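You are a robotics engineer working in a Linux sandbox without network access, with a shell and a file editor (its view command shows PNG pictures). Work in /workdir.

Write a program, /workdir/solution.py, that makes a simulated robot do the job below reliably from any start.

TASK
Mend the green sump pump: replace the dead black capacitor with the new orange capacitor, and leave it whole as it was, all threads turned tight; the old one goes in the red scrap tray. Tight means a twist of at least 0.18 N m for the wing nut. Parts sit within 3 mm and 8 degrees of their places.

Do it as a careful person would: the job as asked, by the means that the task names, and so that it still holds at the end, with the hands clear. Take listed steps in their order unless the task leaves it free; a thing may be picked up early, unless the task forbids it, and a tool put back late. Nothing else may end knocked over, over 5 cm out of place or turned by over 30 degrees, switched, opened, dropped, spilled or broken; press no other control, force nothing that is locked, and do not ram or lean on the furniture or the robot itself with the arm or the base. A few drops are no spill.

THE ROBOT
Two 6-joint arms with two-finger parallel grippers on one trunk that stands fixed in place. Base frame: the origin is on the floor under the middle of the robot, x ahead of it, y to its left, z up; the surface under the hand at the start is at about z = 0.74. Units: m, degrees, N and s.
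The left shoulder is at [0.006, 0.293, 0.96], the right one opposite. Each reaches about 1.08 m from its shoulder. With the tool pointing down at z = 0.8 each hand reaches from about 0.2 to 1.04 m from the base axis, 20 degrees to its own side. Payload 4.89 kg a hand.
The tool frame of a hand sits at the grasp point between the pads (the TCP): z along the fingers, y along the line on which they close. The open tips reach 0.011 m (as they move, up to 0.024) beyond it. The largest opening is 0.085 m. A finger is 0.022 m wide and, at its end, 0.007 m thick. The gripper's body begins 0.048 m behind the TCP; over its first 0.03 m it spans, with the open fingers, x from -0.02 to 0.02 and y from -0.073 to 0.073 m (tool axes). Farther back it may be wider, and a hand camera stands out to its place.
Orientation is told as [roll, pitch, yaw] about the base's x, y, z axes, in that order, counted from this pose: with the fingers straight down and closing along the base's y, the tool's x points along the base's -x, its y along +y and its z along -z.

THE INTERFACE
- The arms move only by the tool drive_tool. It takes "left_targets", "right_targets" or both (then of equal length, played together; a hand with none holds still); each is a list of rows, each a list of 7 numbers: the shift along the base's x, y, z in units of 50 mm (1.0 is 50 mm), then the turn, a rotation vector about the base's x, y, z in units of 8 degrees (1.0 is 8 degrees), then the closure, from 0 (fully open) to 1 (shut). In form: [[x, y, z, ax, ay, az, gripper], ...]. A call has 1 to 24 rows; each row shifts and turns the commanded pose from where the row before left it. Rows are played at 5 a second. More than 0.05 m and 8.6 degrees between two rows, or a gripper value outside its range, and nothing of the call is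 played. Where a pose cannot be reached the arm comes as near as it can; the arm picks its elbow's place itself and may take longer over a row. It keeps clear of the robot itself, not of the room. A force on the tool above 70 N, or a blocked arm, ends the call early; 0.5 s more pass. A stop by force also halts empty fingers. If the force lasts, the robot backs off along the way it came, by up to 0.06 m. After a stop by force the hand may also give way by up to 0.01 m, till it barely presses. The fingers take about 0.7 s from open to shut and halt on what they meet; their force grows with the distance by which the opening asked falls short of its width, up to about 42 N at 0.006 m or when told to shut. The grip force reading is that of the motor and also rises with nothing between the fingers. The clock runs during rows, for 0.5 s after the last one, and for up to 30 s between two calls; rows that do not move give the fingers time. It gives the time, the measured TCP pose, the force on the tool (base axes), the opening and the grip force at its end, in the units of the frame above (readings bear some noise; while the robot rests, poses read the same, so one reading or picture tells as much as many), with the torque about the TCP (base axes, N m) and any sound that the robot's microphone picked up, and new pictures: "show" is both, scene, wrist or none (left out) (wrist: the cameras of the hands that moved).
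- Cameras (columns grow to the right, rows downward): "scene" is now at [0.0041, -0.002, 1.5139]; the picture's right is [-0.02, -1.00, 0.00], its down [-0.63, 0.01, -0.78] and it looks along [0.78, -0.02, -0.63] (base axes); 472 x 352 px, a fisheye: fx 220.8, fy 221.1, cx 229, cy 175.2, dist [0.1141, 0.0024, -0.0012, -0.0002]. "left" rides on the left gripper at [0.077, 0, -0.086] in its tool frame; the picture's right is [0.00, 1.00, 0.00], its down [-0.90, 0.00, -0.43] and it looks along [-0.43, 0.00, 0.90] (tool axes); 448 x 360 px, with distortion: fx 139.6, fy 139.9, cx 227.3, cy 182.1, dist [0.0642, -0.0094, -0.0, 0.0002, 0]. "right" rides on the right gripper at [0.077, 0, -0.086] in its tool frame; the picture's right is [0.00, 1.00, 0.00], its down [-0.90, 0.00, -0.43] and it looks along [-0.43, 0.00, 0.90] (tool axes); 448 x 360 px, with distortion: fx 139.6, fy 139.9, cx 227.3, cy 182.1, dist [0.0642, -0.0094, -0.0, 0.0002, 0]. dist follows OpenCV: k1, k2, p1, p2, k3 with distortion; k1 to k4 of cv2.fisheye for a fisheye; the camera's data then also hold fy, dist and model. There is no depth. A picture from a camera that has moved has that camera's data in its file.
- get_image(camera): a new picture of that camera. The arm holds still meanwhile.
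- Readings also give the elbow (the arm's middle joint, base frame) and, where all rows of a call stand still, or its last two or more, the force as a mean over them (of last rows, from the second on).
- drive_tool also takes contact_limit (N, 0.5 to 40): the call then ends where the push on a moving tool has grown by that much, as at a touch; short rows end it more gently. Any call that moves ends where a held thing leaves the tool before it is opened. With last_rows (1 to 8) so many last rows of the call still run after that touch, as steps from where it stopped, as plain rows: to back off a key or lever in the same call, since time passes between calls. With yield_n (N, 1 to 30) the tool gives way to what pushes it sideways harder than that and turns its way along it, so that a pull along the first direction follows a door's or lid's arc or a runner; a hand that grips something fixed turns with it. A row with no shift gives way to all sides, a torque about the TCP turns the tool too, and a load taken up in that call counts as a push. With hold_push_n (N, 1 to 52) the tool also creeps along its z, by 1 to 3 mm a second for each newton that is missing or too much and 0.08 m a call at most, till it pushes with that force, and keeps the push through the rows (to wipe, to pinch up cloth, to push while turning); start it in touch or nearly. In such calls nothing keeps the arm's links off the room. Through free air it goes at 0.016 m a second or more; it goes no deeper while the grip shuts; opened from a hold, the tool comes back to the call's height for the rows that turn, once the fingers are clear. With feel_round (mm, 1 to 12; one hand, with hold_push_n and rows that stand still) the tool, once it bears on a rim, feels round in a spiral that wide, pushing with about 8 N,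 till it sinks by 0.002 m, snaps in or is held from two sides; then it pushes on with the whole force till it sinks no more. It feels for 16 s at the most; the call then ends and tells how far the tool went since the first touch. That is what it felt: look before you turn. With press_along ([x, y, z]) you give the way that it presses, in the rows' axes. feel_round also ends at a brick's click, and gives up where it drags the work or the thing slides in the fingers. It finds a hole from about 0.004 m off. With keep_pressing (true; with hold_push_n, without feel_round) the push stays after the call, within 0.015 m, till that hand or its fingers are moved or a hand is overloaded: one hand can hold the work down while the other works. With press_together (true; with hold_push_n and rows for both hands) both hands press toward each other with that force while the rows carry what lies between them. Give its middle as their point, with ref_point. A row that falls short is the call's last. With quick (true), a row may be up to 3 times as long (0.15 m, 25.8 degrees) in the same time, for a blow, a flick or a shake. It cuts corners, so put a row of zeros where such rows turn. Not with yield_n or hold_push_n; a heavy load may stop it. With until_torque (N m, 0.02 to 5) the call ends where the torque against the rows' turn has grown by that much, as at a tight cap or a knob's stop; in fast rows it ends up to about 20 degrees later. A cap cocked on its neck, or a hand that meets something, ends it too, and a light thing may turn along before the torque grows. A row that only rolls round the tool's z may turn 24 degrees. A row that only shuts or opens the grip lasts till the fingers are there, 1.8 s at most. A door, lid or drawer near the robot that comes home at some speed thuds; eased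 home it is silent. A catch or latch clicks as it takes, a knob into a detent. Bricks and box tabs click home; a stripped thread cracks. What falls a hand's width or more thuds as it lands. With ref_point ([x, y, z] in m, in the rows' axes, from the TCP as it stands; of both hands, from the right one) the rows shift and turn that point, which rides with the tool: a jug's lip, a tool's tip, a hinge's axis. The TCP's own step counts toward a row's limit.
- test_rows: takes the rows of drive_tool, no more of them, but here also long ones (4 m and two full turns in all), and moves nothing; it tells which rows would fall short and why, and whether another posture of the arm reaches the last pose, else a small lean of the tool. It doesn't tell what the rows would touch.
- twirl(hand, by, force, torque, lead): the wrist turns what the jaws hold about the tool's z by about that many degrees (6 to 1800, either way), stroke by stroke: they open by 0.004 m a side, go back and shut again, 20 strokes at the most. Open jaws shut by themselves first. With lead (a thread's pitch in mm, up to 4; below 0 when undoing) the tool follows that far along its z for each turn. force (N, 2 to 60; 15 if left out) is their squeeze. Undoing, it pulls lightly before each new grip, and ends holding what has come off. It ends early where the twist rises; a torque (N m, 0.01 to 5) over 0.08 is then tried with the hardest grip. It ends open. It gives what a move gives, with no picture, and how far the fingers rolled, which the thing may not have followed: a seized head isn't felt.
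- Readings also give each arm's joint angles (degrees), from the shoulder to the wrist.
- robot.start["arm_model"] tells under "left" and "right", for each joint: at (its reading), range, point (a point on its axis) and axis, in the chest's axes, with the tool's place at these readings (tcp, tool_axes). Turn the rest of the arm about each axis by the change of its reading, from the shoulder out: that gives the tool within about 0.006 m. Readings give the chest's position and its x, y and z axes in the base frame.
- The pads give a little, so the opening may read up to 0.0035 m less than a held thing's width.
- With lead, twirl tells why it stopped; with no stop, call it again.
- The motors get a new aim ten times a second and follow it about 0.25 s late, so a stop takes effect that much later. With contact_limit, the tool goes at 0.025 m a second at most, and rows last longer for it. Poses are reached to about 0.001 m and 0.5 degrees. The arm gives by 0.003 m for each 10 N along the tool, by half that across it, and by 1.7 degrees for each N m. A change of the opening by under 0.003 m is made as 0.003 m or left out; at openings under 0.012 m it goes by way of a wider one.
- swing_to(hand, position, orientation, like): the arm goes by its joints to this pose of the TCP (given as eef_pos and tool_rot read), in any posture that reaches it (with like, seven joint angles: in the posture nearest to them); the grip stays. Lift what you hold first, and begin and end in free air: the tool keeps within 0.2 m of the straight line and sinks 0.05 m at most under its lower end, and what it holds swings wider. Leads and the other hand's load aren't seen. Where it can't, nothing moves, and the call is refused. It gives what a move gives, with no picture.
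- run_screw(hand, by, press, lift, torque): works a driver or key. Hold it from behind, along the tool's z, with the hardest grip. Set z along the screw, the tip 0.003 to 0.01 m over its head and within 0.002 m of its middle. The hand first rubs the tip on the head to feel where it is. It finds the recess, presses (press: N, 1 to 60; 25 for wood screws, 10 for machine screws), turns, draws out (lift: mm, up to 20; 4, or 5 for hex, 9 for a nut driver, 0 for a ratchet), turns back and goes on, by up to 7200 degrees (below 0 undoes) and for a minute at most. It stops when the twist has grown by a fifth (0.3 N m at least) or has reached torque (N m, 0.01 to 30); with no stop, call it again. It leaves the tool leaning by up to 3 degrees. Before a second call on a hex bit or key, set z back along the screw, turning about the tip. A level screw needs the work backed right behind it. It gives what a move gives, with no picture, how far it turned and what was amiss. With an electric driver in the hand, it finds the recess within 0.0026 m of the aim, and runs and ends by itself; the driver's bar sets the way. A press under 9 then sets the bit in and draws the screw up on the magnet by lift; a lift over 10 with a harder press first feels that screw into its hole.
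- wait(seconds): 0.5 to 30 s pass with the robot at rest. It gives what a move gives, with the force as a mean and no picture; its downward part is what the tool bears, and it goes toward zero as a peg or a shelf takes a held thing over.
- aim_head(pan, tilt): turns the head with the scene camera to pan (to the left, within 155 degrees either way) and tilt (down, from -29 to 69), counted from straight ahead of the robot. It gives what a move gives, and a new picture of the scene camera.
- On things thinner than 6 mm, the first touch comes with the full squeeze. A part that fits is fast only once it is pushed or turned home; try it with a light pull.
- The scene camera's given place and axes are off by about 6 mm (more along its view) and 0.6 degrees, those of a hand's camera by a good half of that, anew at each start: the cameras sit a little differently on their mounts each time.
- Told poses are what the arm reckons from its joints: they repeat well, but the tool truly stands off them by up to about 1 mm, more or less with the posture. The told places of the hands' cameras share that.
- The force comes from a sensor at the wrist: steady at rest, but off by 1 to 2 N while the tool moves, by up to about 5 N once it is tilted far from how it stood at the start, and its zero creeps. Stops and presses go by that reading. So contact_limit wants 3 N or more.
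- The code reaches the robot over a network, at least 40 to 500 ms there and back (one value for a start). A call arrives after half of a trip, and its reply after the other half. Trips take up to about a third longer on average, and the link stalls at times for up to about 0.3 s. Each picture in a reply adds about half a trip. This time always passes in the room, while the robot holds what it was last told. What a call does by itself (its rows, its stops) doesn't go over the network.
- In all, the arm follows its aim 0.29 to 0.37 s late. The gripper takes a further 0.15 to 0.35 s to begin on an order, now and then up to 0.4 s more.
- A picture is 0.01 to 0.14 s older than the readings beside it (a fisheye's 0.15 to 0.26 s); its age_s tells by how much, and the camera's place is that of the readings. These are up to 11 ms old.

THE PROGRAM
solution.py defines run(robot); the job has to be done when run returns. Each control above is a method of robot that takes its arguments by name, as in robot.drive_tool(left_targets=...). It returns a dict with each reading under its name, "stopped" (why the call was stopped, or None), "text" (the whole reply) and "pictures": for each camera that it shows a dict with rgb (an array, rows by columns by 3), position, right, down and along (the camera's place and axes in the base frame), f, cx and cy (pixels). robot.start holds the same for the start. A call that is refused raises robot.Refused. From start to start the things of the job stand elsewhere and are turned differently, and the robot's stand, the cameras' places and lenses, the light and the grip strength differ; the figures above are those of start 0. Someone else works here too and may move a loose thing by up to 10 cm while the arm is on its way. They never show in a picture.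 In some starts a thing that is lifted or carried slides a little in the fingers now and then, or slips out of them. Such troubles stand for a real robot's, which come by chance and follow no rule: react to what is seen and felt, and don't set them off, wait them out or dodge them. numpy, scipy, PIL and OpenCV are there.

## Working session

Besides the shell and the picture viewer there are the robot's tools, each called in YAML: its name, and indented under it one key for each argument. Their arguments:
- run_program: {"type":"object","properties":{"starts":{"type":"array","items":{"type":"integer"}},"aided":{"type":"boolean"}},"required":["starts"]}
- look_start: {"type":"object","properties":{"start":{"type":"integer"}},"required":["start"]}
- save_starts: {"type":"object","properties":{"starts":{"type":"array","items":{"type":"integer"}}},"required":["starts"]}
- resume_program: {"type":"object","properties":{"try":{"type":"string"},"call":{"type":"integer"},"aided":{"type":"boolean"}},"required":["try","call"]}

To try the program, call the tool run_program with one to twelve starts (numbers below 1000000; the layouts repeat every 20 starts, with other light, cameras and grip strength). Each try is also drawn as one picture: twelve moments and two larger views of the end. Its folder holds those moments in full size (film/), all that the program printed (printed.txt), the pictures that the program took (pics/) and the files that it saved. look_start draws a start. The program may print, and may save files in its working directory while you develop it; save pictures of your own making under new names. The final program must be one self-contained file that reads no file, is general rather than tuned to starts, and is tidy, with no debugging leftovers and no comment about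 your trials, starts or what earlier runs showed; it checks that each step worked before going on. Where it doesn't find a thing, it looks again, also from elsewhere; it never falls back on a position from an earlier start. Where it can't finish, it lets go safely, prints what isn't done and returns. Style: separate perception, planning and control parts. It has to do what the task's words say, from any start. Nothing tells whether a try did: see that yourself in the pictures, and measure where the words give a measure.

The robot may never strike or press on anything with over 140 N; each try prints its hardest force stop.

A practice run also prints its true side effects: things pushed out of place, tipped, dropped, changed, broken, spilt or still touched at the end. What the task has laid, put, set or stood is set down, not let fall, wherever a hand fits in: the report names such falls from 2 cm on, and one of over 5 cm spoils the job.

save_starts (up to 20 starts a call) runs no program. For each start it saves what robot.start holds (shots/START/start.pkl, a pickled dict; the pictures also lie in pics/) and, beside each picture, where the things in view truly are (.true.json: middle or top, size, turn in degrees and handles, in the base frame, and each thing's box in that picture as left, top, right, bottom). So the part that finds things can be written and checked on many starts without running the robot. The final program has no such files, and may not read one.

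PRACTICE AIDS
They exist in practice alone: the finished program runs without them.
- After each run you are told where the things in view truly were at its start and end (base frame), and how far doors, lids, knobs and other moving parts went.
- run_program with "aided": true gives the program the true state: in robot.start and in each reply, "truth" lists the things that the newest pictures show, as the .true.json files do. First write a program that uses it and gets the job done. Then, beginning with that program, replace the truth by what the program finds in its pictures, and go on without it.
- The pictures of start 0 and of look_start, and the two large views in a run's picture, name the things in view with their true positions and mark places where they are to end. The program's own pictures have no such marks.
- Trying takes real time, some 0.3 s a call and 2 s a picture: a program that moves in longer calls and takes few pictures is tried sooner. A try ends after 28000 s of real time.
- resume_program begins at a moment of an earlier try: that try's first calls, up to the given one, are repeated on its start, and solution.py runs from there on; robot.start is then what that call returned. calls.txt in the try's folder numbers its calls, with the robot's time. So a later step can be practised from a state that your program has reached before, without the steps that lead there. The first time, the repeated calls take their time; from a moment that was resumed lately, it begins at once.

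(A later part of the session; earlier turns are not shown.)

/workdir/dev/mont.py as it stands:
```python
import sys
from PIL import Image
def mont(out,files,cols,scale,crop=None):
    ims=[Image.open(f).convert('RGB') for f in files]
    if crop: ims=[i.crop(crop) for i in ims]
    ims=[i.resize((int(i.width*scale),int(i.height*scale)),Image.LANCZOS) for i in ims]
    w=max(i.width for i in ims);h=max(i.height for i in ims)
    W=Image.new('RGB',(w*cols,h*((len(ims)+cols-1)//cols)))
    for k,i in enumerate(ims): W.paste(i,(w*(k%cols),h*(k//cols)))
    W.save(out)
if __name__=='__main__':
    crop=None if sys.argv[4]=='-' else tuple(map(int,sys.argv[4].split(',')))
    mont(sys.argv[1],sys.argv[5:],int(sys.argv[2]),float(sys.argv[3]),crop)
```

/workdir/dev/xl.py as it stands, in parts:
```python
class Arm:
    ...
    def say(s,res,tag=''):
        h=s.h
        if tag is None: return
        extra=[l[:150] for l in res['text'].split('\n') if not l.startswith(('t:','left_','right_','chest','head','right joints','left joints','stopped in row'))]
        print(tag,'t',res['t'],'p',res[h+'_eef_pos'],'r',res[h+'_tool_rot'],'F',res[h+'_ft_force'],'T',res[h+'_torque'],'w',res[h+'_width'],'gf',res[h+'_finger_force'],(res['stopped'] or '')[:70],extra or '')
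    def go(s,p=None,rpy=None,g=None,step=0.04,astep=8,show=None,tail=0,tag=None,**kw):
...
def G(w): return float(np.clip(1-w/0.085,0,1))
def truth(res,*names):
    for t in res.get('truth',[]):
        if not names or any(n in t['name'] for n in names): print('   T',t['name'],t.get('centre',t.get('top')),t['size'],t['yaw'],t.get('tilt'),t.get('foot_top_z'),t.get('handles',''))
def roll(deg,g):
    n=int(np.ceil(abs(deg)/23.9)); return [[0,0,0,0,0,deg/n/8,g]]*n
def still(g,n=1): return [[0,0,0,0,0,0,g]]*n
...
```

View /workdir/pics/a.png

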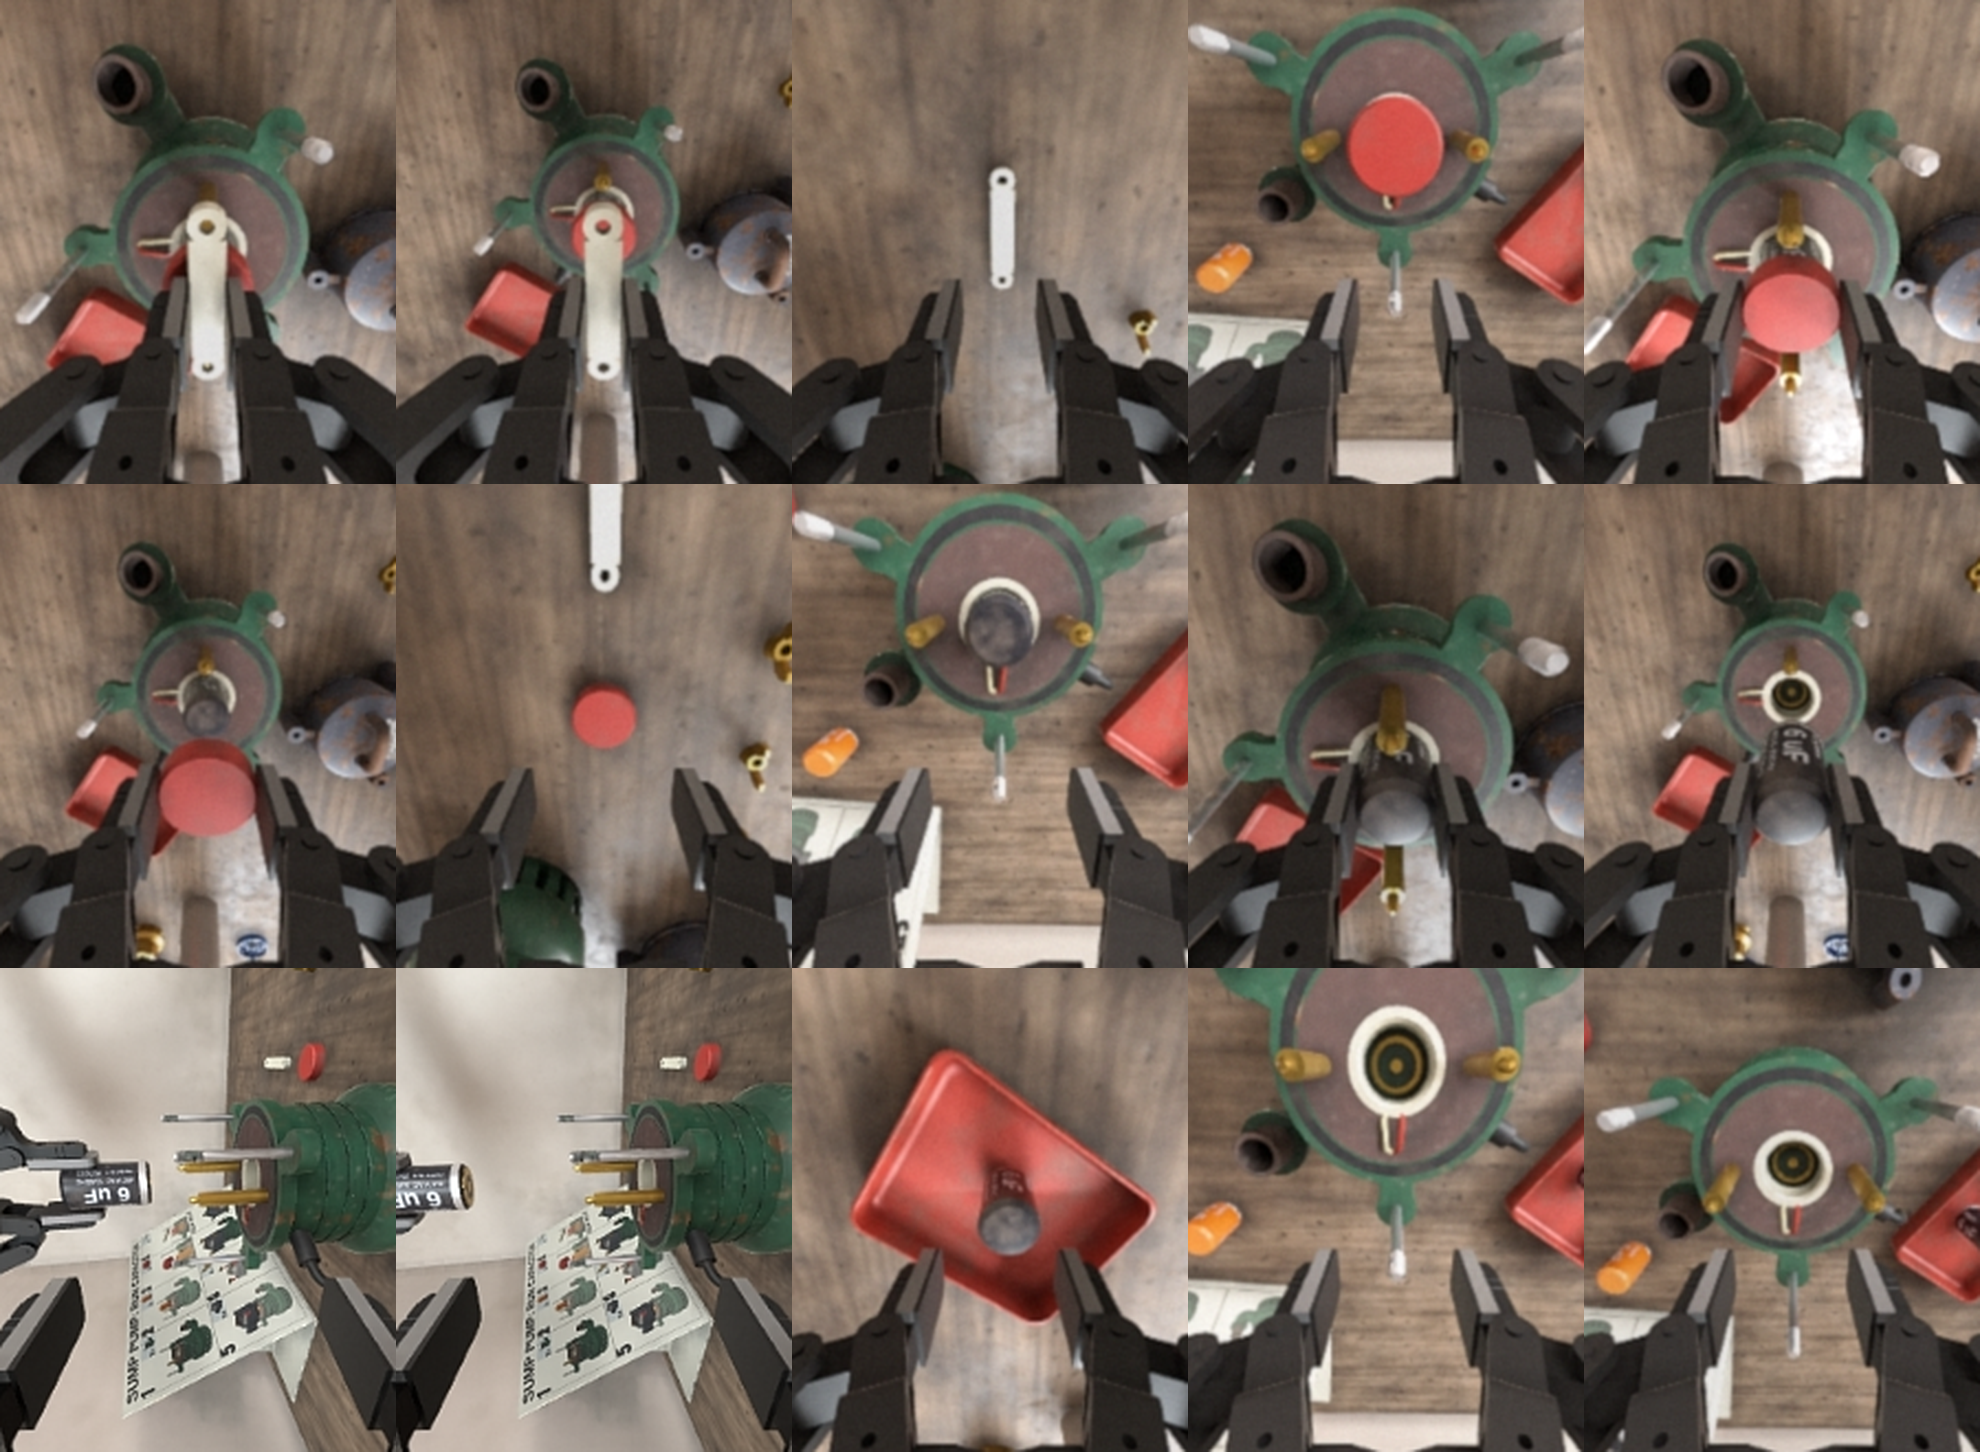

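```bash
cd /workdir && cat > dev/e1.py <<'E'
def tip(w): return float(np.interp(w,[0,0.015,0.032,0.05,0.085],[0.024,0.0243,0.0235,0.0207,0.0108]))
def take(a,xy,ztip,w,yaw,tag,zup=1.0,sq=0.004):
    a.go([xy[0],xy[1],1.0],[0,0,yaw],g=G(w+0.016)); z=ztip+tip(w)
    a.go([xy[0],xy[1],z+0.015]); a.go([xy[0],xy[1],z],step=0.003,contact_limit=4)
    a.go(g=G(w-sq),tail=2)
    r=a.go([xy[0],xy[1],zup],step=0.02,tail=2,show='wrist',tag='up'); truth(r,tag)
    return z
def tol(a,c,zhi,zlo,offs,tag,lim=5):
    for o in offs:
        a.go([c[0]+o[0]/1000,c[1]+o[1]/1000,zhi],tail=1)
        r=a.go([c[0]+o[0]/1000,c[1]+o[1]/1000,zlo],step=0.002,contact_limit=lim,tag=None if 0 else f'{tag} {o}')
        a.go([a.p[0],a.p[1],zhi],step=0.01)
def run(robot):
    a=Arm(robot,'right'); a.g=0.0
    c=(0.595,0.02)
    z=take(a,(0.728,-0.149),0.772,0.03,90,'orange'); zs=z+0.116
    a.go([c[0],c[1],1.0]); 
    tol(a,c,zs+0.03,zs-0.003,[(0,0),(0,1.5),(0,3),(0,4.5)],'orange')
    a.go([c[0],c[1],zs+0.03]); a.go([c[0],c[1],zs-0.004],step=0.002,contact_limit=8,tag='orange in')
    a.go(g=G(0.046)); r=a.go([c[0],c[1],1.0],show='wrist'); truth(r,'orange')
    z=take(a,(0.52,-0.16),0.742,0.039,90,'cushion'); zs=z+0.162
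    a.go([c[0],c[1],1.0]); 
    tol(a,c,zs+0.02,zs-0.003,[(0,0),(0,1.5),(0,3),(0,4.5)],'cushion')
    a.go([c[0],c[1],zs+0.02]); a.go([c[0],c[1],zs-0.004],step=0.002,contact_limit=6,tag='cushion in')
    a.go(g=G(0.055)); r=a.go([c[0],c[1],1.0],show='wrist'); truth(r,'cushion','orange')
    z=take(a,(0.519,-0.27),0.7412,0.014,90,'bar'); zs=z+0.175
    a.go([c[0],c[1],1.0]); 
    tol(a,c,zs+0.02,zs-0.003,[(0,4),(0,2.5),(0,1.5),(0,0)],'bar',lim=3)
    a.go([c[0],c[1],zs+0.004])
    for k in range(8): a.go(a.p-[0,0,0.001],tail=2,tag='press')
    a.go(g=G(0.03)); r=a.go([c[0],c[1],1.0],show='wrist'); truth(r,'cushion','orange','bar')
E
sed -i "s/(res\['stopped'\] or '')\[:70\]/(res['stopped'] or '').replace('stopped in row','row').replace('the force on the tool changed by as much as was asked','touch').split(';')[0][:90]/" dev/xl.py
cat dev/base.py dev/xl.py dev/e1.py > solution.py
```

```text
(no output)
```

resume_program:
  try: "runs/008_start5"
  call: 198
  aided: true

```text
start 5: the program ran to its end; ended at 847 s after 73 calls; force stops 0; side effects: none; picture: runs/009_start5/film.png
truly, at the start (base frame, m): new orange capacitor middle [0.728, -0.149, 0.767], turned 16.0 degrees; sump pump cover middle [0.607, 0.02, 0.918], turned -90.0 degrees; wing nut middle [0.663, 0.02, 0.93], turned -90.0 degrees; wing nut middle [0.561, 0.079, 0.93], turned -90.0 degrees; wing nut middle [0.561, -0.039, 0.93], turned -90.0 degrees; red scrap tray top [0.689, 0.204, 0.744], turned -125.0 degrees
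truly, at the end (base frame, m): red cushion cap middle [0.595, 0.02, 0.908], turned -97.0 degrees; sump pump cover middle [0.442, 0.091, 0.786], turned -90.0 degrees; clamp bar middle [0.595, 0.02, 0.921], turned -90.0 degrees; wing nut middle [0.42, -0.06, 0.75], turned 90.0 degrees; wing nut middle [0.421, -0.129, 0.75], turned 94.0 degrees; wing nut middle [0.421, -0.2, 0.75], turned -90.0 degrees; dead black capacitor middle [0.686, 0.199, 0.771], turned -95.0 degrees; red scrap tray top [0.689, 0.204, 0.744], turned -125.0 degrees; green sump pump middle [0.604, 0.008, 0.836], turned -90.0 degrees; red scrap tray middle [0.689, 0.204, 0.755], turned -125.0 degrees; leaflet middle [0.896, -0.271, 0.873], turned -96.0 degrees
6, 0.4, 0.5] T [-0.07, 0.11, 0.0] w 0.0389 gf 12.3 row 10 (right hand): touch 
cushion (0, 4.5) t 783.7 p [0.5951, 0.0244, 0.9312] r [0.0, -0.1, 90.0] F [0.8, 0.2, 1.0] T [-0.04, 0.16, 0.01] w 0.0389 gf 12.6 row 11 (right hand): touch 
cushion in t 789.8 p [0.5944, 0.0201, 0.927] r [0.0, -0.1, 89.9] F [0.5, 0.5, 1.5] T [-0.1, 0.1, 0.02] w 0.0389 gf 12.0 row 13 (right hand): touch 
   T new orange capacitor [0.595, 0.019, 0.883] [0.03, 0.03, 0.055] 16.0 0 [0.856, 0.911] 
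   T red cushion cap [0.595, 0.02, 0.908] [0.039, 0.039, 0.013] -97.0 0 [0.902, 0.915] 
up t 805.5 p [0.5184, -0.2705, 0.9989] r [0.1, -0.1, 89.9] F [0.7, 0.4, 0.3] T [-0.06, 0.12, 0.01] w 0.0139 gf 19.3  
   T clamp bar [0.519, -0.27, 0.978] [0.08, 0.014, 0.008] -90.0 0 [0.973, 0.982] 
bar (0, 4) t 812.1 p [0.5946, 0.024, 0.9473] r [0.1, -0.1, 90.0] F [0.7, 0.8, 1.1] T [-0.13, 0.12, 0.01] w 0.0139 gf 19.4 row 9 (right hand): touch 
bar (0, 2.5) t 817.5 p [0.5953, 0.0221, 0.9464] r [0.1, -0.1, 90.0] F [0.0, -0.8, 1.0] T [-0.16, 0.1, 0.03] w 0.0139 gf 19.1 row 10 (right hand): touch 
bar (0, 1.5) t 823.1 p [0.595, 0.0212, 0.9454] r [0.1, -0.1, 90.0] F [0.4, -0.2, 0.7] T [-0.09, 0.13, 0.03] w 0.0139 gf 19.2 row 10 (right hand): touch 
bar (0, 0) t 828.9 p [0.5951, 0.0199, 0.9421] r [0.0, -0.1, 90.0] F [0.0, -0.3, 2.0] T [-0.07, 0.08, 0.03] w 0.0139 gf 18.9 row 12 (right hand): touch 
press t 832.9 p [0.5951, 0.0201, 0.9433] r [0.1, 0.0, 89.9] F [0.3, -1.5, 0.8] T [-0.16, 0.09, 0.04] w 0.0139 gf 19.6  
press t 834.5 p [0.595, 0.0203, 0.9426] r [0.1, 0.1, 89.9] F [0.3, -2.9, 0.6] T [-0.2, 0.11, 0.04] w 0.0139 gf 19.1  
press t 836.0 p [0.595, 0.0203, 0.9423] r [0.0, 0.0, 89.9] F [0.0, -3.3, 2.5] T [-0.19, 0.08, 0.04] w 0.0139 gf 19.1  
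press t 837.5 p [0.5951, 0.0203, 0.9422] r [0.0, 0.0, 89.9] F [-0.4, -3.3, 5.7] T [-0.17, 0.1, 0.03] w 0.0139 gf 19.5  
press t 839.0 p [0.5951, 0.0203, 0.9422] r [0.0, 0.0, 89.9] F [-0.3, -3.3, 5.3] T [-0.16, 0.1, 0.03] w 0.0139 gf 19.5  
press t 840.6 p [0.5951, 0.0201, 0.9422] r [0.0, 0.0, 90.0] F [-0.3, -1.2, 7.4] T [-0.18, 0.12, 0.04] w 0.0139 gf 19.4  
press t 842.1 p [0.5951, 0.0203, 0.9421] r [0.0, 0.0, 89.9] F [-1.1, -3.6, 9.5] T [-0.22, 0.1, 0.05] w 0.0139 gf 19.5  
press t 843.6 p [0.5952, 0.0202, 0.9421] r [-0.1, -0.1, 90.0] F [-0.9, -1.6, 11.3] T [-0.2, 0.16, 0.03] w 0.0139 gf 20.1  
   T red cushion cap [0.595, 0.02, 0.908] [0.039, 0.039, 0.013] -97.0 0 [0.902, 0.915] 
   T clamp bar [0.595, 0.02, 0.921] [0.08, 0.014, 0.008] -90.0 0 [0.917, 0.925]
```

```bash
cd /workdir && d=$(ls -d runs/* | tail -1); echo $d; head -20 $d/printed.txt | cut -c1-190; tail -1 $d/calls.txt
```

```text
runs/009_start5
up t 708.3 p [0.7278, -0.1484, 1.0] r [0.2, -0.3, 90.5] F [0.1, 0.7, -0.4] T [-0.1, 0.06, -0.02] w 0.0296 gf 21.4  
   T new orange capacitor [0.728, -0.149, 0.972] [0.03, 0.03, 0.055] 16.0 0 [0.945, 1.0] 
orange (0, 0) t 716.8 p [0.5951, 0.0203, 0.9116] r [0.0, -0.1, 90.4] F [0.3, 0.5, 1.7] T [-0.05, 0.08, 0.04] w 0.0296 gf 20.6 row 17 (right hand): touch 
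orange (0, 1.5) t 724.0 p [0.5946, 0.0217, 0.9115] r [0.0, -0.1, 90.4] F [0.4, 0.3, 1.5] T [-0.03, 0.08, 0.03] w 0.0296 gf 20.9 row 17 (right hand): touch 
orange (0, 3) t 730.2 p [0.5948, 0.0218, 0.9244] r [0.0, 0.0, 90.4] F [1.1, -0.7, -0.4] T [-0.13, 0.11, 0.01] w 0.0296 gf 20.2 row 12 (right hand): touch 
orange (0, 4.5) t 735.9 p [0.5951, 0.0255, 0.9277] r [0.0, -0.1, 90.4] F [0.9, 0.2, 1.6] T [-0.05, 0.15, 0.04] w 0.0296 gf 20.8 row 11 (right hand): touch 
orange in t 743.1 p [0.5953, 0.0201, 0.9118] r [0.0, -0.1, 90.4] F [0.8, 0.7, 2.1] T [-0.08, 0.12, 0.02] w 0.0296 gf 20.6 row 18 (right hand): touch 
   T new orange capacitor [0.596, 0.019, 0.883] [0.03, 0.03, 0.055] 16.0 0 [0.856, 0.911] 
STOP t 755.1 p [0.5198, -0.1594, 0.764] r [0.0, -0.1, 90.0] F [0.6, 0.4, 0.8] T [-0.06, 0.13, 0.01] w 0.036 gf 3.4 row 3 (right hand): the held thing left the tool 
up t 758.9 p [0.5193, -0.1607, 1.0008] r [0.0, -0.1, 90.0] F [0.5, 0.6, 0.1] T [-0.11, 0.11, -0.01] w 0.0357 gf 3.0  
   T red cushion cap [0.519, -0.161, 0.983] [0.039, 0.039, 0.013] -96.0 0 [0.977, 0.99] 
cushion (0, 0) t 765.8 p [0.5951, 0.0194, 0.9259] r [-0.1, 0.0, 90.0] F [0.2, 0.4, 4.8] T [-0.14, 0.07, 0.05] w 0.0383 gf 12.1  
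cushion (0, 1.5) t 772.1 p [0.5948, 0.0206, 0.926] r [0.0, -0.1, 90.0] F [0.3, 0.2, 1.5] T [-0.04, 0.06, 0.02] w 0.0389 gf 12.7 row 12 (right hand): touch 
cushion (0, 3) t 777.9 p [0.5955, 0.0235, 0.9329] r [0.0, -0.1, 90.0] F [0.6, 0.4, 0.5] T [-0.07, 0.11, 0.0] w 0.0389 gf 12.3 row 10 (right hand): touch 
cushion (0, 4.5) t 783.7 p [0.5951, 0.0244, 0.9312] r [0.0, -0.1, 90.0] F [0.8, 0.2, 1.0] T [-0.04, 0.16, 0.01] w 0.0389 gf 12.6 row 11 (right hand): touch 
cushion in t 789.8 p [0.5944, 0.0201, 0.927] r [0.0, -0.1, 89.9] F [0.5, 0.5, 1.5] T [-0.1, 0.1, 0.02] w 0.0389 gf 12.0 row 13 (right hand): touch 
   T new orange capacitor [0.595, 0.019, 0.883] [0.03, 0.03, 0.055] 16.0 0 [0.856, 0.911] 
   T red cushion cap [0.595, 0.02, 0.908] [0.039, 0.039, 0.013] -97.0 0 [0.902, 0.915] 
up t 805.5 p [0.5184, -0.2705, 0.9989] r [0.1, -0.1, 89.9] F [0.7, 0.4, 0.3] T [-0.06, 0.12, 0.01] w 0.0139 gf 19.3  
   T clamp bar [0.519, -0.27, 0.978] [0.08, 0.014, 0.008] -90.0 0 [0.973, 0.982] 
271 846.9 s drive_tool
```

```bash
cd /workdir && d=runs/009_start5; ls $d/pics | grep png | tr '\n' ' '; python3 dev/mont.py pics/a.png 6 3 174,130,274,270 $(ls $d/pics/*t.png | tail -6)
cat > dev/e1.py <<'E'
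def tip(w): return float(np.interp(w,[0,0.015,0.032,0.05,0.085],[0.024,0.0243,0.0235,0.0207,0.0108]))
def take(a,xy,ztip,w,yaw,tag,zup=1.0,sq=0.004):
    a.go([xy[0],xy[1],zup],[0,0,yaw],g=G(w+0.016)); z=ztip+tip(w)
    a.go([xy[0],xy[1],z+0.015]); a.go([xy[0],xy[1],z],step=0.003,contact_limit=4)
    a.go(g=G(w-sq),tail=2)
    r=a.go([xy[0],xy[1],zup],step=0.02,tail=2,show='wrist',tag='up'); truth(r,tag)
    return z
def tol(a,c,zhi,zlo,offs,tag,lim=5):
    for o in offs:
        a.go([c[0]+o[0]/1000,c[1]+o[1]/1000,zhi],tail=1)
        r=a.go([c[0]+o[0]/1000,c[1]+o[1]/1000,zlo],step=0.002,contact_limit=lim,tag=None if 0 else f'{tag} {o}')
        a.go([a.p[0],a.p[1],zhi],step=0.01)
def run(robot):
    a=Arm(robot,'right'); a.g=1.0
    c=(0.595,0.02)
    a.go([c[0],c[1],0.96],tail=4); a.go([c[0],c[1],0.94],step=0.002,contact_limit=3,tag='touch')
    for k in range(12):
        r=a.go(a.p-[0,0,0.001],tail=2,tag='press')
        if r['right_ft_force'][2]>33: break
    r=a.go([c[0],c[1],1.0],g=0,show='wrist'); truth(r,'bar')
    z=take(a,(0.4305,0.0907),0.8113,0.012,90,'cover',zup=1.05,sq=0.012); zs=z+0.132
    a.go([c[0],c[1],1.05],step=0.02)
    tol(a,c,zs+0.066,zs+0.03,[(0,0),(0,1.5),(0,3),(1.5,0),(3,0)],'cover',lim=6)
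    a.go([c[0],c[1],zs+0.066]); a.go([c[0],c[1],zs-0.004],step=0.003,contact_limit=8,tag='cover in')
    a.go(g=G(0.04)); r=a.go([c[0],c[1],1.02],show='wrist'); truth(r,'cover')
    n=(0.561,-0.039)
    z=take(a,(0.4205,-0.2),0.7515,0.032,0,'nut',sq=0.003); zs=z+0.18
    a.go([n[0],n[1],1.0]); 
    tol(a,n,zs+0.018,zs,[(0,0),(0,1),(0,2),(0,3),(1,0),(2,0)],'nut',lim=3)
    a.go([n[0],n[1],zs+0.018]); a.go([n[0],n[1],zs],step=0.002,contact_limit=3,tag='nut in')
E
cat dev/base.py dev/xl.py dev/e1.py > solution.py
```

```text
240_right.png 258_right.png 263_right.png 281_right.png 286_right.png 311_right.png 
```

View /workdir/pics/a.png

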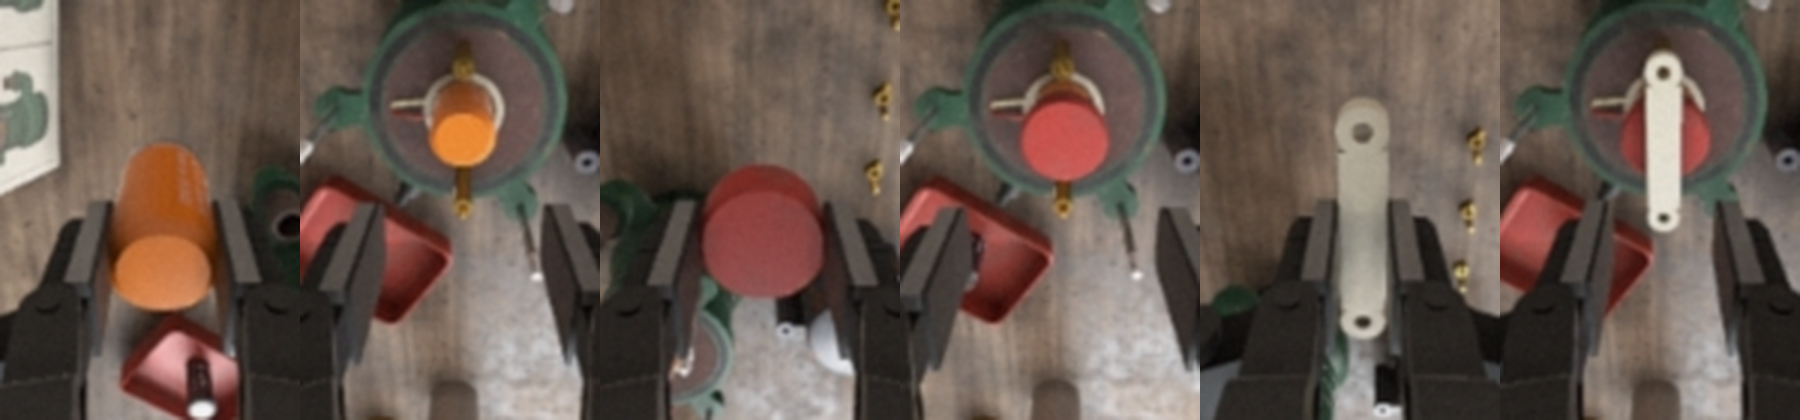

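resume_program:
  try: "runs/009_start5"
  call: 271
  aided: true

```text
start 5: the program ran to its end; ended at 977 s after 66 calls; force stops 0; side effects: sump nut3 is still touched; picture: runs/010_start5/film.png
truly, at the start (base frame, m): new orange capacitor middle [0.728, -0.149, 0.767], turned 16.0 degrees; sump pump cover middle [0.607, 0.02, 0.918], turned -90.0 degrees; wing nut middle [0.663, 0.02, 0.93], turned -90.0 degrees; wing nut middle [0.561, 0.079, 0.93], turned -90.0 degrees; wing nut middle [0.561, -0.039, 0.93], turned -90.0 degrees; red scrap tray top [0.689, 0.204, 0.744], turned -125.0 degrees
truly, at the end (base frame, m): new orange capacitor middle [0.595, 0.019, 0.883], turned 16.0 degrees; red cushion cap middle [0.595, 0.02, 0.908], turned -97.0 degrees; sump pump cover middle [0.607, 0.02, 0.918], turned -90.0 degrees; clamp bar middle [0.595, 0.02, 0.919], turned -90.0 degrees; wing nut middle [0.42, -0.06, 0.75], turned 90.0 degrees; wing nut middle [0.421, -0.129, 0.75], turned 94.0 degrees; wing nut middle [0.562, -0.039, 0.94], turned -90.0 degrees; dead black capacitor middle [0.686, 0.199, 0.771], turned -95.0 degrees; red scrap tray top [0.689, 0.204, 0.744], turned -125.0 degrees; green sump pump middle [0.604, 0.008, 0.836], turned -90.0 degrees; red scrap tray middle [0.689, 0.204, 0.755], turned -125.0 degrees; leaflet middle [0.896, -0.271, 0.873], turned -96.0 degrees
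0495] r [0.0, 0.0, 90.0] F [0.9, 0.6, -4.0] T [-0.1, 0.15, 0.01] w 0.0116 gf 35.9  
   T sump pump cover [0.442, 0.09, 1.001] [0.137, 0.132, 0.092] -90.0 0 [0.955, 1.047] [[0.43, 0.09, 1.039]]
cover (0, 0) t 892.1 p [0.5949, 0.019, 0.9974] r [0.0, 0.0, 90.0] F [0.6, 0.6, -3.6] T [-0.1, 0.12, 0.01] w 0.0116 gf 35.5  
cover (0, 1.5) t 899.9 p [0.5957, 0.0203, 0.997] r [0.0, 0.0, 90.0] F [0.2, 0.3, -3.7] T [-0.08, 0.06, 0.02] w 0.0116 gf 36.4  
cover (0, 3) t 907.6 p [0.5957, 0.0213, 0.9965] r [0.0, 0.0, 90.0] F [0.2, 0.5, -3.4] T [-0.1, 0.05, 0.02] w 0.0116 gf 36.1  
cover (1.5, 0) t 915.5 p [0.5968, 0.0192, 0.9975] r [0.0, 0.0, 90.0] F [0.0, 0.8, -3.4] T [-0.07, 0.08, 0.03] w 0.0116 gf 36.1  
cover (3, 0) t 920.6 p [0.5979, 0.0192, 1.0248] r [0.1, -0.1, 90.0] F [-0.4, 1.0, -3.7] T [-0.09, 0.09, 0.03] w 0.0116 gf 35.9 row 7 (right hand): touch 
cover in t 929.1 p [0.5956, 0.0196, 0.9672] r [-0.2, -0.1, 90.0] F [0.5, 0.8, -1.6] T [-0.03, 0.08, 0.01] w 0.0116 gf 35.4 row 24 (right hand): touch 
   T sump pump cover [0.607, 0.02, 0.918] [0.137, 0.132, 0.092] -90.0 0 [0.872, 0.964] [[0.596, 0.02, 0.956]]
up t 945.8 p [0.4205, -0.1994, 1.0] r [0.3, 0.2, 0.1] F [1.0, 0.6, 0.2] T [-0.09, 0.18, -0.01] w 0.0316 gf 17.1  
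   T wing nut [0.42, -0.06, 0.75] [0.032, 0.015, 0.02] 90.0 0 [0.74, 0.76] 
   T wing nut [0.421, -0.129, 0.75] [0.032, 0.015, 0.02] 94.0 0 [0.74, 0.76] 
   T wing nut [0.421, -0.199, 0.975] [0.032, 0.015, 0.02] -90.0 2 [0.965, 0.986] 
nut (0, 0) t 952.0 p [0.5608, -0.0391, 0.961] r [0.1, 0.2, 0.1] F [0.7, 0.8, 1.7] T [-0.19, 0.16, 0.01] w 0.0316 gf 21.3 row 9 (right hand): touch 
nut (0, 1) t 956.5 p [0.5615, -0.0382, 0.969] r [0.1, 0.2, 0.1] F [-0.1, 0.1, 0.8] T [-0.1, 0.13, 0.01] w 0.0307 gf 17.7 row 4 (right hand): touch 
nut (0, 2) t 960.5 p [0.5605, -0.0366, 0.97] r [0.1, 0.2, 0.1] F [0.8, 0.2, 1.3] T [-0.11, 0.12, 0.0] w 0.0307 gf 18.2 row 4 (right hand): touch 
nut (0, 3) t 964.5 p [0.5614, -0.0358, 0.9705] r [0.1, 0.2, 0.1] F [0.4, 0.4, 1.3] T [-0.08, 0.07, 0.02] w 0.0307 gf 17.9 row 4 (right hand): touch 
nut (1, 0) t 968.6 p [0.5618, -0.0387, 0.9691] r [0.1, 0.2, 0.1] F [0.4, 0.1, 0.8] T [-0.08, 0.15, 0.02] w 0.0307 gf 18.3 row 4 (right hand): touch 
nut (2, 0) t 972.6 p [0.5625, -0.0397, 0.9701] r [0.2, 0.2, 0.1] F [0.2, 0.9, 0.9] T [-0.08, 0.13, 0.02] w 0.0307 gf 18.1 row 4 (right hand): touch 
nut in t 976.5 p [0.5615, -0.0387, 0.9687] r [0.1, 0.2, 0.1] F [0.2, 0.7, 0.9] T [-0.15, 0.14, 0.02] w 0.0307 gf 17.5 row 4 (right hand): touch
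```

```bash
cd /workdir && d=$(ls -d runs/* | tail -1); echo $d; head -22 $d/printed.txt | cut -c1-190; tail -1 $d/calls.txt
```

```text
runs/010_start5
touch t 851.1 p [0.595, 0.0202, 0.9479] r [0.0, -0.1, 90.0] F [0.2, 0.4, 1.6] T [-0.08, 0.06, 0.03] w 0.0 gf 25.5 row 9 (right hand): touch 
press t 852.6 p [0.595, 0.0202, 0.9479] r [0.0, -0.1, 90.0] F [0.2, 0.5, 3.6] T [-0.1, 0.06, 0.03] w 0.0 gf 25.8  
press t 854.1 p [0.5951, 0.0202, 0.9478] r [0.0, -0.1, 90.0] F [0.1, 0.2, 5.6] T [-0.1, 0.11, 0.03] w 0.0 gf 26.0  
press t 855.7 p [0.5951, 0.0202, 0.9478] r [-0.1, -0.1, 90.0] F [-0.4, -0.2, 7.8] T [-0.09, 0.1, 0.03] w 0.0 gf 26.6  
press t 857.2 p [0.5952, 0.0202, 0.9478] r [-0.1, -0.1, 90.0] F [-0.8, -0.4, 10.0] T [-0.1, 0.1, 0.03] w 0.0 gf 25.4  
press t 858.8 p [0.5952, 0.0202, 0.9477] r [-0.1, -0.1, 90.0] F [-1.3, -0.5, 11.5] T [-0.14, 0.1, 0.04] w 0.0 gf 25.9  
press t 860.3 p [0.5953, 0.0201, 0.9477] r [-0.1, -0.1, 90.0] F [-1.6, -1.0, 13.7] T [-0.12, 0.11, 0.03] w 0.0 gf 25.7  
press t 861.8 p [0.5953, 0.0201, 0.9476] r [-0.2, -0.1, 90.0] F [-2.0, -1.1, 15.9] T [-0.15, 0.13, 0.03] w 0.0 gf 26.0  
press t 863.3 p [0.5952, 0.0201, 0.9476] r [-0.3, -0.1, 89.9] F [0.6, -1.0, 17.8] T [-0.13, 0.15, 0.03] w 0.0 gf 25.7  
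press t 864.8 p [0.5953, 0.0202, 0.9476] r [-0.2, -0.1, 90.0] F [-2.5, -1.6, 19.4] T [-0.14, 0.13, 0.04] w 0.0 gf 26.1  
press t 866.4 p [0.5953, 0.0202, 0.9475] r [-0.2, -0.1, 90.0] F [-2.7, -2.0, 22.1] T [-0.14, 0.19, 0.04] w 0.0 gf 25.9  
press t 867.9 p [0.595, 0.0197, 0.9467] r [-0.2, -0.1, 90.0] F [-2.9, -2.0, 20.9] T [-0.15, 0.18, 0.03] w 0.0 gf 26.7  ['heard: snap']
press t 869.4 p [0.5951, 0.0197, 0.9467] r [-0.2, -0.1, 90.0] F [-3.3, -2.0, 24.1] T [-0.19, 0.17, 0.03] w 0.0 gf 26.1  
   T clamp bar [0.595, 0.02, 0.919] [0.08, 0.014, 0.008] -90.0 0 [0.915, 0.923] 
up t 883.2 p [0.4303, 0.0896, 1.0495] r [0.0, 0.0, 90.0] F [0.9, 0.6, -4.0] T [-0.1, 0.15, 0.01] w 0.0116 gf 35.9  
   T sump pump cover [0.442, 0.09, 1.001] [0.137, 0.132, 0.092] -90.0 0 [0.955, 1.047] [[0.43, 0.09, 1.039]]
cover (0, 0) t 892.1 p [0.5949, 0.019, 0.9974] r [0.0, 0.0, 90.0] F [0.6, 0.6, -3.6] T [-0.1, 0.12, 0.01] w 0.0116 gf 35.5  
cover (0, 1.5) t 899.9 p [0.5957, 0.0203, 0.997] r [0.0, 0.0, 90.0] F [0.2, 0.3, -3.7] T [-0.08, 0.06, 0.02] w 0.0116 gf 36.4  
cover (0, 3) t 907.6 p [0.5957, 0.0213, 0.9965] r [0.0, 0.0, 90.0] F [0.2, 0.5, -3.4] T [-0.1, 0.05, 0.02] w 0.0116 gf 36.1  
cover (1.5, 0) t 915.5 p [0.5968, 0.0192, 0.9975] r [0.0, 0.0, 90.0] F [0.0, 0.8, -3.4] T [-0.07, 0.08, 0.03] w 0.0116 gf 36.1  
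cover (3, 0) t 920.6 p [0.5979, 0.0192, 1.0248] r [0.1, -0.1, 90.0] F [-0.4, 1.0, -3.7] T [-0.09, 0.09, 0.03] w 0.0116 gf 35.9 row 7 (right hand): touch 
cover in t 929.1 p [0.5956, 0.0196, 0.9672] r [-0.2, -0.1, 90.0] F [0.5, 0.8, -1.6] T [-0.03, 0.08, 0.01] w 0.0116 gf 35.4 row 24 (right hand): touch 
337 976.5 s drive_tool
```

```bash
cd /workdir && grep -n " 945.8 " runs/010_start5/calls.txt; python3 - <<'E'
s=open('dev/e1.py').read()
s=s[:s.index('def run(')]+'''def run(robot):
    a=Arm(robot,'right'); a.g=gc=G(0.029); go=G(0.047)
    n=(0.561,-0.039); zs=0.955
    a.go([n[0],n[1],1.0]); a.go([n[0],n[1],0.975])
    b=Arm(robot,'left'); b.go([0.35,0.1,1.0],[0,-50,-30]); b.go([0.47,-0.01,0.95],[0,-60,-20],show='wrist',tail=2)
    for o in [(0,3),(0,2),(2,0),(0,1.3),(1.3,0),(0,-1.3),(-1.3,0)]:
        a.go([n[0]+o[0]/1000,n[1]+o[1]/1000,0.971],tail=1)
        r=a.go([n[0]+o[0]/1000,n[1]+o[1]/1000,0.9635],step=0.001,contact_limit=3,tag=f'nut {o}')
        r=robot.get_image(camera='left'); print([ (t['centre'],t['tilt']) for t in r['truth'] if 'nut' in t['name'] and t['centre'][2]>0.9])
        a.go([a.p[0],a.p[1],0.971],step=0.002)
    b.go([0.35,0.1,1.0],[0,-50,-30]); b.go([0.35,0.45,1.2],[0,0,0])
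    a.go([n[0],n[1],0.971],tail=1); a.go([n[0],n[1],zs],step=0.001,contact_limit=3,tag='nut in')
    def st():
        r=robot.get_image(camera='right'); print([ (t['centre'],t['yaw'],t['tilt']) for t in r['truth'] if 'nut' in t['name'] and t['centre'][2]>0.9])
    r=robot.drive_tool(right_targets=still(go)+roll(180,go)+still(go)); st()
    for k in range(15):
        r=robot.drive_tool(right_targets=still(gc,2))
        r=robot.drive_tool(right_targets=roll(-180,gc)+still(gc),until_torque=0.08); a.say(r,'turn%d'%k)
        if k<3 or k>9: st()
        if r['stopped']: break
        r=robot.drive_tool(right_targets=still(go)+roll(180,go)+[[0,0,-0.01,0,0,0,go]]+still(go))
'''
open('dev/e1.py','w').write(s)
E
cat dev/base.py dev/xl.py dev/e1.py > solution.py
```

```text
316:316 945.8 s drive_tool
```

resume_program:
  try: "runs/010_start5"
  call: 316
  aided: true

```text
start 5: the program ran to its end; ended at 1135 s after 91 calls; force stops 0; side effects: sump cover is still touched; picture: runs/011_start5/film.png
truly, at the start (base frame, m): new orange capacitor middle [0.728, -0.149, 0.767], turned 16.0 degrees; sump pump cover middle [0.607, 0.02, 0.918], turned -90.0 degrees; wing nut middle [0.663, 0.02, 0.93], turned -90.0 degrees; wing nut middle [0.561, 0.079, 0.93], turned -90.0 degrees; wing nut middle [0.561, -0.039, 0.93], turned -90.0 degrees; red scrap tray top [0.689, 0.204, 0.744], turned -125.0 degrees
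truly, at the end (base frame, m): sump pump cover middle [0.607, 0.02, 0.918], turned -90.0 degrees; wing nut middle [0.42, -0.06, 0.75], turned 90.0 degrees; wing nut middle [0.42, -0.199, 0.75], turned -90.0 degrees; dead black capacitor middle [0.686, 0.199, 0.771], turned -95.0 degrees; red scrap tray top [0.689, 0.204, 0.744], turned -125.0 degrees; green sump pump middle [0.604, 0.008, 0.836], turned -90.0 degrees; red scrap tray middle [0.689, 0.204, 0.755], turned -125.0 degrees; leaflet middle [0.896, -0.271, 0.873], turned -96.0 degrees
.1] F [0.7, 0.1, 0.5] T [-0.05, 0.13, 0.02] w 0.0287 gf 0.0  
[]
nut (0, 1.3) t 974.9 p [0.5617, -0.0382, 0.9646] r [0.4, 0.3, 0.1] F [0.5, 0.6, 0.9] T [-0.1, 0.1, 0.02] w 0.0287 gf 0.1  
[]
nut (1.3, 0) t 980.9 p [0.5623, -0.039, 0.9655] r [0.4, 0.3, 0.1] F [0.6, 0.5, 0.8] T [-0.11, 0.1, 0.03] w 0.0287 gf 0.0  
[]
nut (0, -1.3) t 987.0 p [0.5613, -0.0402, 0.9659] r [0.4, 0.3, 0.1] F [0.8, 0.6, 1.1] T [-0.09, 0.14, 0.03] w 0.0287 gf 0.1  
[]
nut (-1.3, 0) t 993.1 p [0.5599, -0.0393, 0.9658] r [0.4, 0.3, 0.1] F [0.5, 0.7, 1.4] T [-0.13, 0.09, 0.0] w 0.0287 gf 0.1  
[]
nut in t 1006.2 p [0.5612, -0.0388, 0.9585] r [0.4, 0.3, 0.1] F [0.7, 0.5, 1.1] T [-0.1, 0.13, 0.01] w 0.0287 gf 0.0  
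[]
turn0 t 1014.2 p [0.5612, -0.0388, 0.9583] r [0.4, 0.2, -0.2] F [0.9, 0.7, 0.7] T [-0.12, 0.15, 0.02] w 0.0287 gf 0.1  
[]
turn1 t 1022.9 p [0.5612, -0.0388, 0.9582] r [0.4, 0.0, 0.1] F [0.5, 0.5, 0.7] T [-0.1, 0.11, 0.03] w 0.0287 gf 0.1  
[]
turn2 t 1031.4 p [0.5608, -0.0388, 0.9572] r [0.2, 0.2, 0.2] F [0.6, 1.0, 0.6] T [-0.16, 0.12, 0.01] w 0.0287 gf 0.0  
[]
turn3 t 1040.2 p [0.5609, -0.0388, 0.957] r [0.2, 0.0, 0.1] F [0.5, 0.9, 0.5] T [-0.17, 0.1, 0.0] w 0.0293 gf 0.0  
turn4 t 1048.3 p [0.5609, -0.039, 0.9565] r [0.4, 0.2, 0.2] F [0.9, 0.7, 0.6] T [-0.12, 0.16, 0.02] w 0.0293 gf 0.1  
turn5 t 1056.3 p [0.561, -0.0389, 0.9561] r [0.4, 0.1, 0.0] F [0.5, 0.8, 0.4] T [-0.15, 0.11, 0.02] w 0.0293 gf 0.0  
turn6 t 1064.3 p [0.561, -0.0386, 0.9559] r [0.3, 0.2, 0.1] F [0.7, 0.8, 0.7] T [-0.13, 0.13, 0.0] w 0.0293 gf 0.1  
turn7 t 1072.5 p [0.5609, -0.0388, 0.9545] r [0.3, 0.0, 0.2] F [0.7, 0.5, 0.6] T [-0.1, 0.14, 0.0] w 0.0293 gf 0.1  
turn8 t 1080.7 p [0.5611, -0.039, 0.9545] r [0.3, 0.1, 0.2] F [1.0, 0.9, 0.7] T [-0.16, 0.16, 0.02] w 0.0293 gf 0.1  
turn9 t 1088.7 p [0.5613, -0.0391, 0.9537] r [0.3, 0.3, 0.2] F [1.1, 0.7, 0.6] T [-0.12, 0.19, 0.02] w 0.0293 gf 0.0  
turn10 t 1097.1 p [0.5612, -0.0392, 0.9537] r [0.4, 0.1, 0.2] F [0.9, 0.5, 0.4] T [-0.09, 0.16, 0.01] w 0.0293 gf 0.0  
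[]
turn11 t 1105.5 p [0.5612, -0.0392, 0.9524] r [0.4, 0.0, 0.1] F [0.8, 0.5, 0.4] T [-0.11, 0.15, 0.03] w 0.0293 gf 0.1  
[]
turn12 t 1113.9 p [0.5612, -0.0392, 0.9524] r [0.4, 0.2, 0.1] F [1.0, 0.4, 0.3] T [-0.08, 0.17, 0.02] w 0.0293 gf 0.1  
[]
turn13 t 1122.3 p [0.5609, -0.0393, 0.9515] r [0.5, 0.0, 0.2] F [1.1, 0.4, 0.6] T [-0.09, 0.19, 0.01] w 0.0293 gf 0.0  
[]
turn14 t 1131.2 p [0.5609, -0.0391, 0.9513] r [0.4, 0.0, 0.0] F [0.9, 0.3, 0.4] T [-0.05, 0.16, 0.01] w 0.0293 gf 0.1  
[]
```

```bash
cd /workdir && d=$(ls -d runs/* | tail -1); echo $d; head -24 $d/printed.txt | cut -c1-190; tail -1 $d/calls.txt; python3 dev/mont.py pics/a.png 8 4 200,170,260,260 $(ls $d/pics/*left.png | tail -8)
```

```text
runs/011_start5
nut (0, 3) t 956.8 p [0.5611, -0.0359, 0.9642] r [0.4, 0.3, 0.1] F [0.6, 0.6, 0.8] T [-0.1, 0.12, 0.02] w 0.0287 gf 0.1  
[]
nut (0, 2) t 962.9 p [0.5609, -0.0371, 0.964] r [0.4, 0.3, 0.1] F [0.5, 0.7, 0.9] T [-0.12, 0.1, 0.02] w 0.0287 gf 0.0  
[]
nut (2, 0) t 968.9 p [0.5628, -0.0392, 0.9648] r [0.4, 0.3, 0.1] F [0.7, 0.1, 0.5] T [-0.05, 0.13, 0.02] w 0.0287 gf 0.0  
[]
nut (0, 1.3) t 974.9 p [0.5617, -0.0382, 0.9646] r [0.4, 0.3, 0.1] F [0.5, 0.6, 0.9] T [-0.1, 0.1, 0.02] w 0.0287 gf 0.1  
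[]
nut (1.3, 0) t 980.9 p [0.5623, -0.039, 0.9655] r [0.4, 0.3, 0.1] F [0.6, 0.5, 0.8] T [-0.11, 0.1, 0.03] w 0.0287 gf 0.0  
[]
nut (0, -1.3) t 987.0 p [0.5613, -0.0402, 0.9659] r [0.4, 0.3, 0.1] F [0.8, 0.6, 1.1] T [-0.09, 0.14, 0.03] w 0.0287 gf 0.1  
[]
nut (-1.3, 0) t 993.1 p [0.5599, -0.0393, 0.9658] r [0.4, 0.3, 0.1] F [0.5, 0.7, 1.4] T [-0.13, 0.09, 0.0] w 0.0287 gf 0.1  
[]
nut in t 1006.2 p [0.5612, -0.0388, 0.9585] r [0.4, 0.3, 0.1] F [0.7, 0.5, 1.1] T [-0.1, 0.13, 0.01] w 0.0287 gf 0.0  
[]
turn0 t 1014.2 p [0.5612, -0.0388, 0.9583] r [0.4, 0.2, -0.2] F [0.9, 0.7, 0.7] T [-0.12, 0.15, 0.02] w 0.0287 gf 0.1  
[]
turn1 t 1022.9 p [0.5612, -0.0388, 0.9582] r [0.4, 0.0, 0.1] F [0.5, 0.5, 0.7] T [-0.1, 0.11, 0.03] w 0.0287 gf 0.1  
[]
turn2 t 1031.4 p [0.5608, -0.0388, 0.9572] r [0.2, 0.2, 0.2] F [0.6, 1.0, 0.6] T [-0.16, 0.12, 0.01] w 0.0287 gf 0.0  
[]
turn3 t 1040.2 p [0.5609, -0.0388, 0.957] r [0.2, 0.0, 0.1] F [0.5, 0.9, 0.5] T [-0.17, 0.1, 0.0] w 0.0293 gf 0.0  
turn4 t 1048.3 p [0.5609, -0.039, 0.9565] r [0.4, 0.2, 0.2] F [0.9, 0.7, 0.6] T [-0.12, 0.16, 0.02] w 0.0293 gf 0.1  
407 1135.2 s drive_tool
```

View /workdir/pics/a.png

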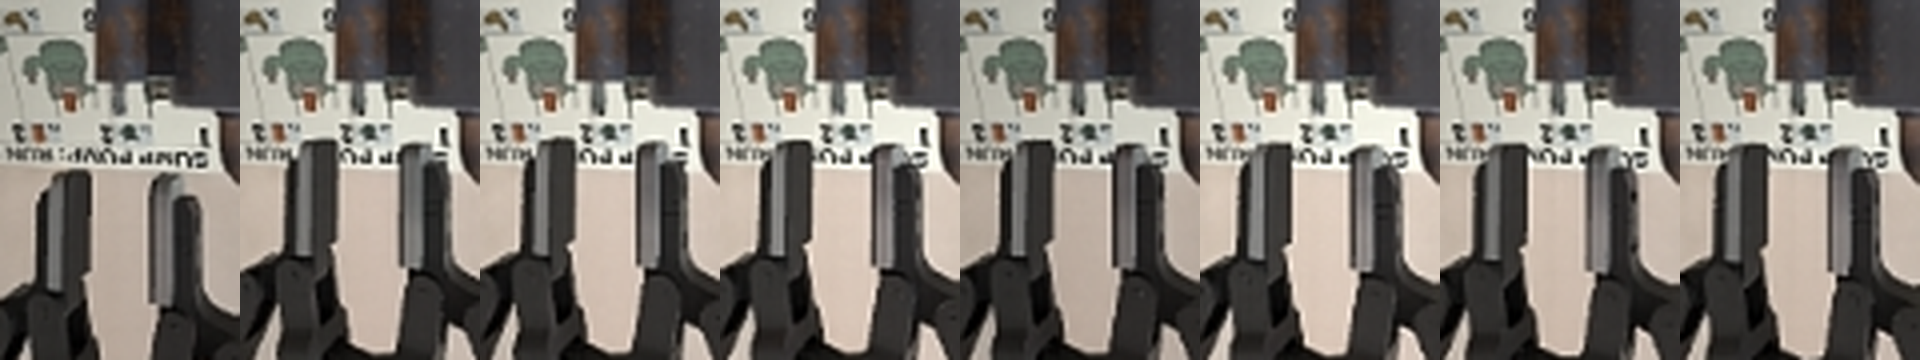

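```bash
cd /workdir && ls runs/011_start5/pics | grep png | head -8 | tr '\n' ' '; ls runs/010_start5/pics | grep png | tr '\n' ' '; sed -n 308,320p runs/011_start5/calls.txt; sed -n 308,318p runs/010_start5/calls.txt; ls runs/011_start5/film; python3 dev/mont.py pics/a.png 3 3 154,130,294,270 $(ls runs/010_start5/pics/*right.png | tail -1) $(ls runs/011_start5/pics/*right.png | head -2)
```

```text
361_right.png 365_left.png 368_left.png 372_left.png 376_left.png 380_left.png 384_left.png 388_left.png 312_right.png 328_right.png 333_right.png 354_right.png 359_right.png 308 925.4 s drive_tool
309 929.3 s drive_tool
310 931.0 s drive_tool
311 932.3 s drive_tool
312 935.8 s drive_tool
313 937.9 s drive_tool
314 940.1 s drive_tool
315 942.2 s drive_tool
316 943.7 s drive_tool
317 946.2 s drive_tool
318 947.3 s drive_tool
319 950.5 s drive_tool
320 952.8 s drive_tool
308 922.9 s drive_tool
309 929.1 s drive_tool
310 930.8 s drive_tool
311 932.2 s drive_tool
312 935.6 s drive_tool
313 937.8 s drive_tool
314 939.9 s drive_tool
315 942.1 s drive_tool
316 945.8 s drive_tool
317 948.1 s drive_tool
318 949.4 s drive_tool
00_845s.png
01_892s.png
02_892s.png
03_940s.png
04_940s.png
05_990s.png
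06_990s.png
07_1044s.png
08_1044s.png
09_1101s.png
10_1101s.png
11_1135s.png
```

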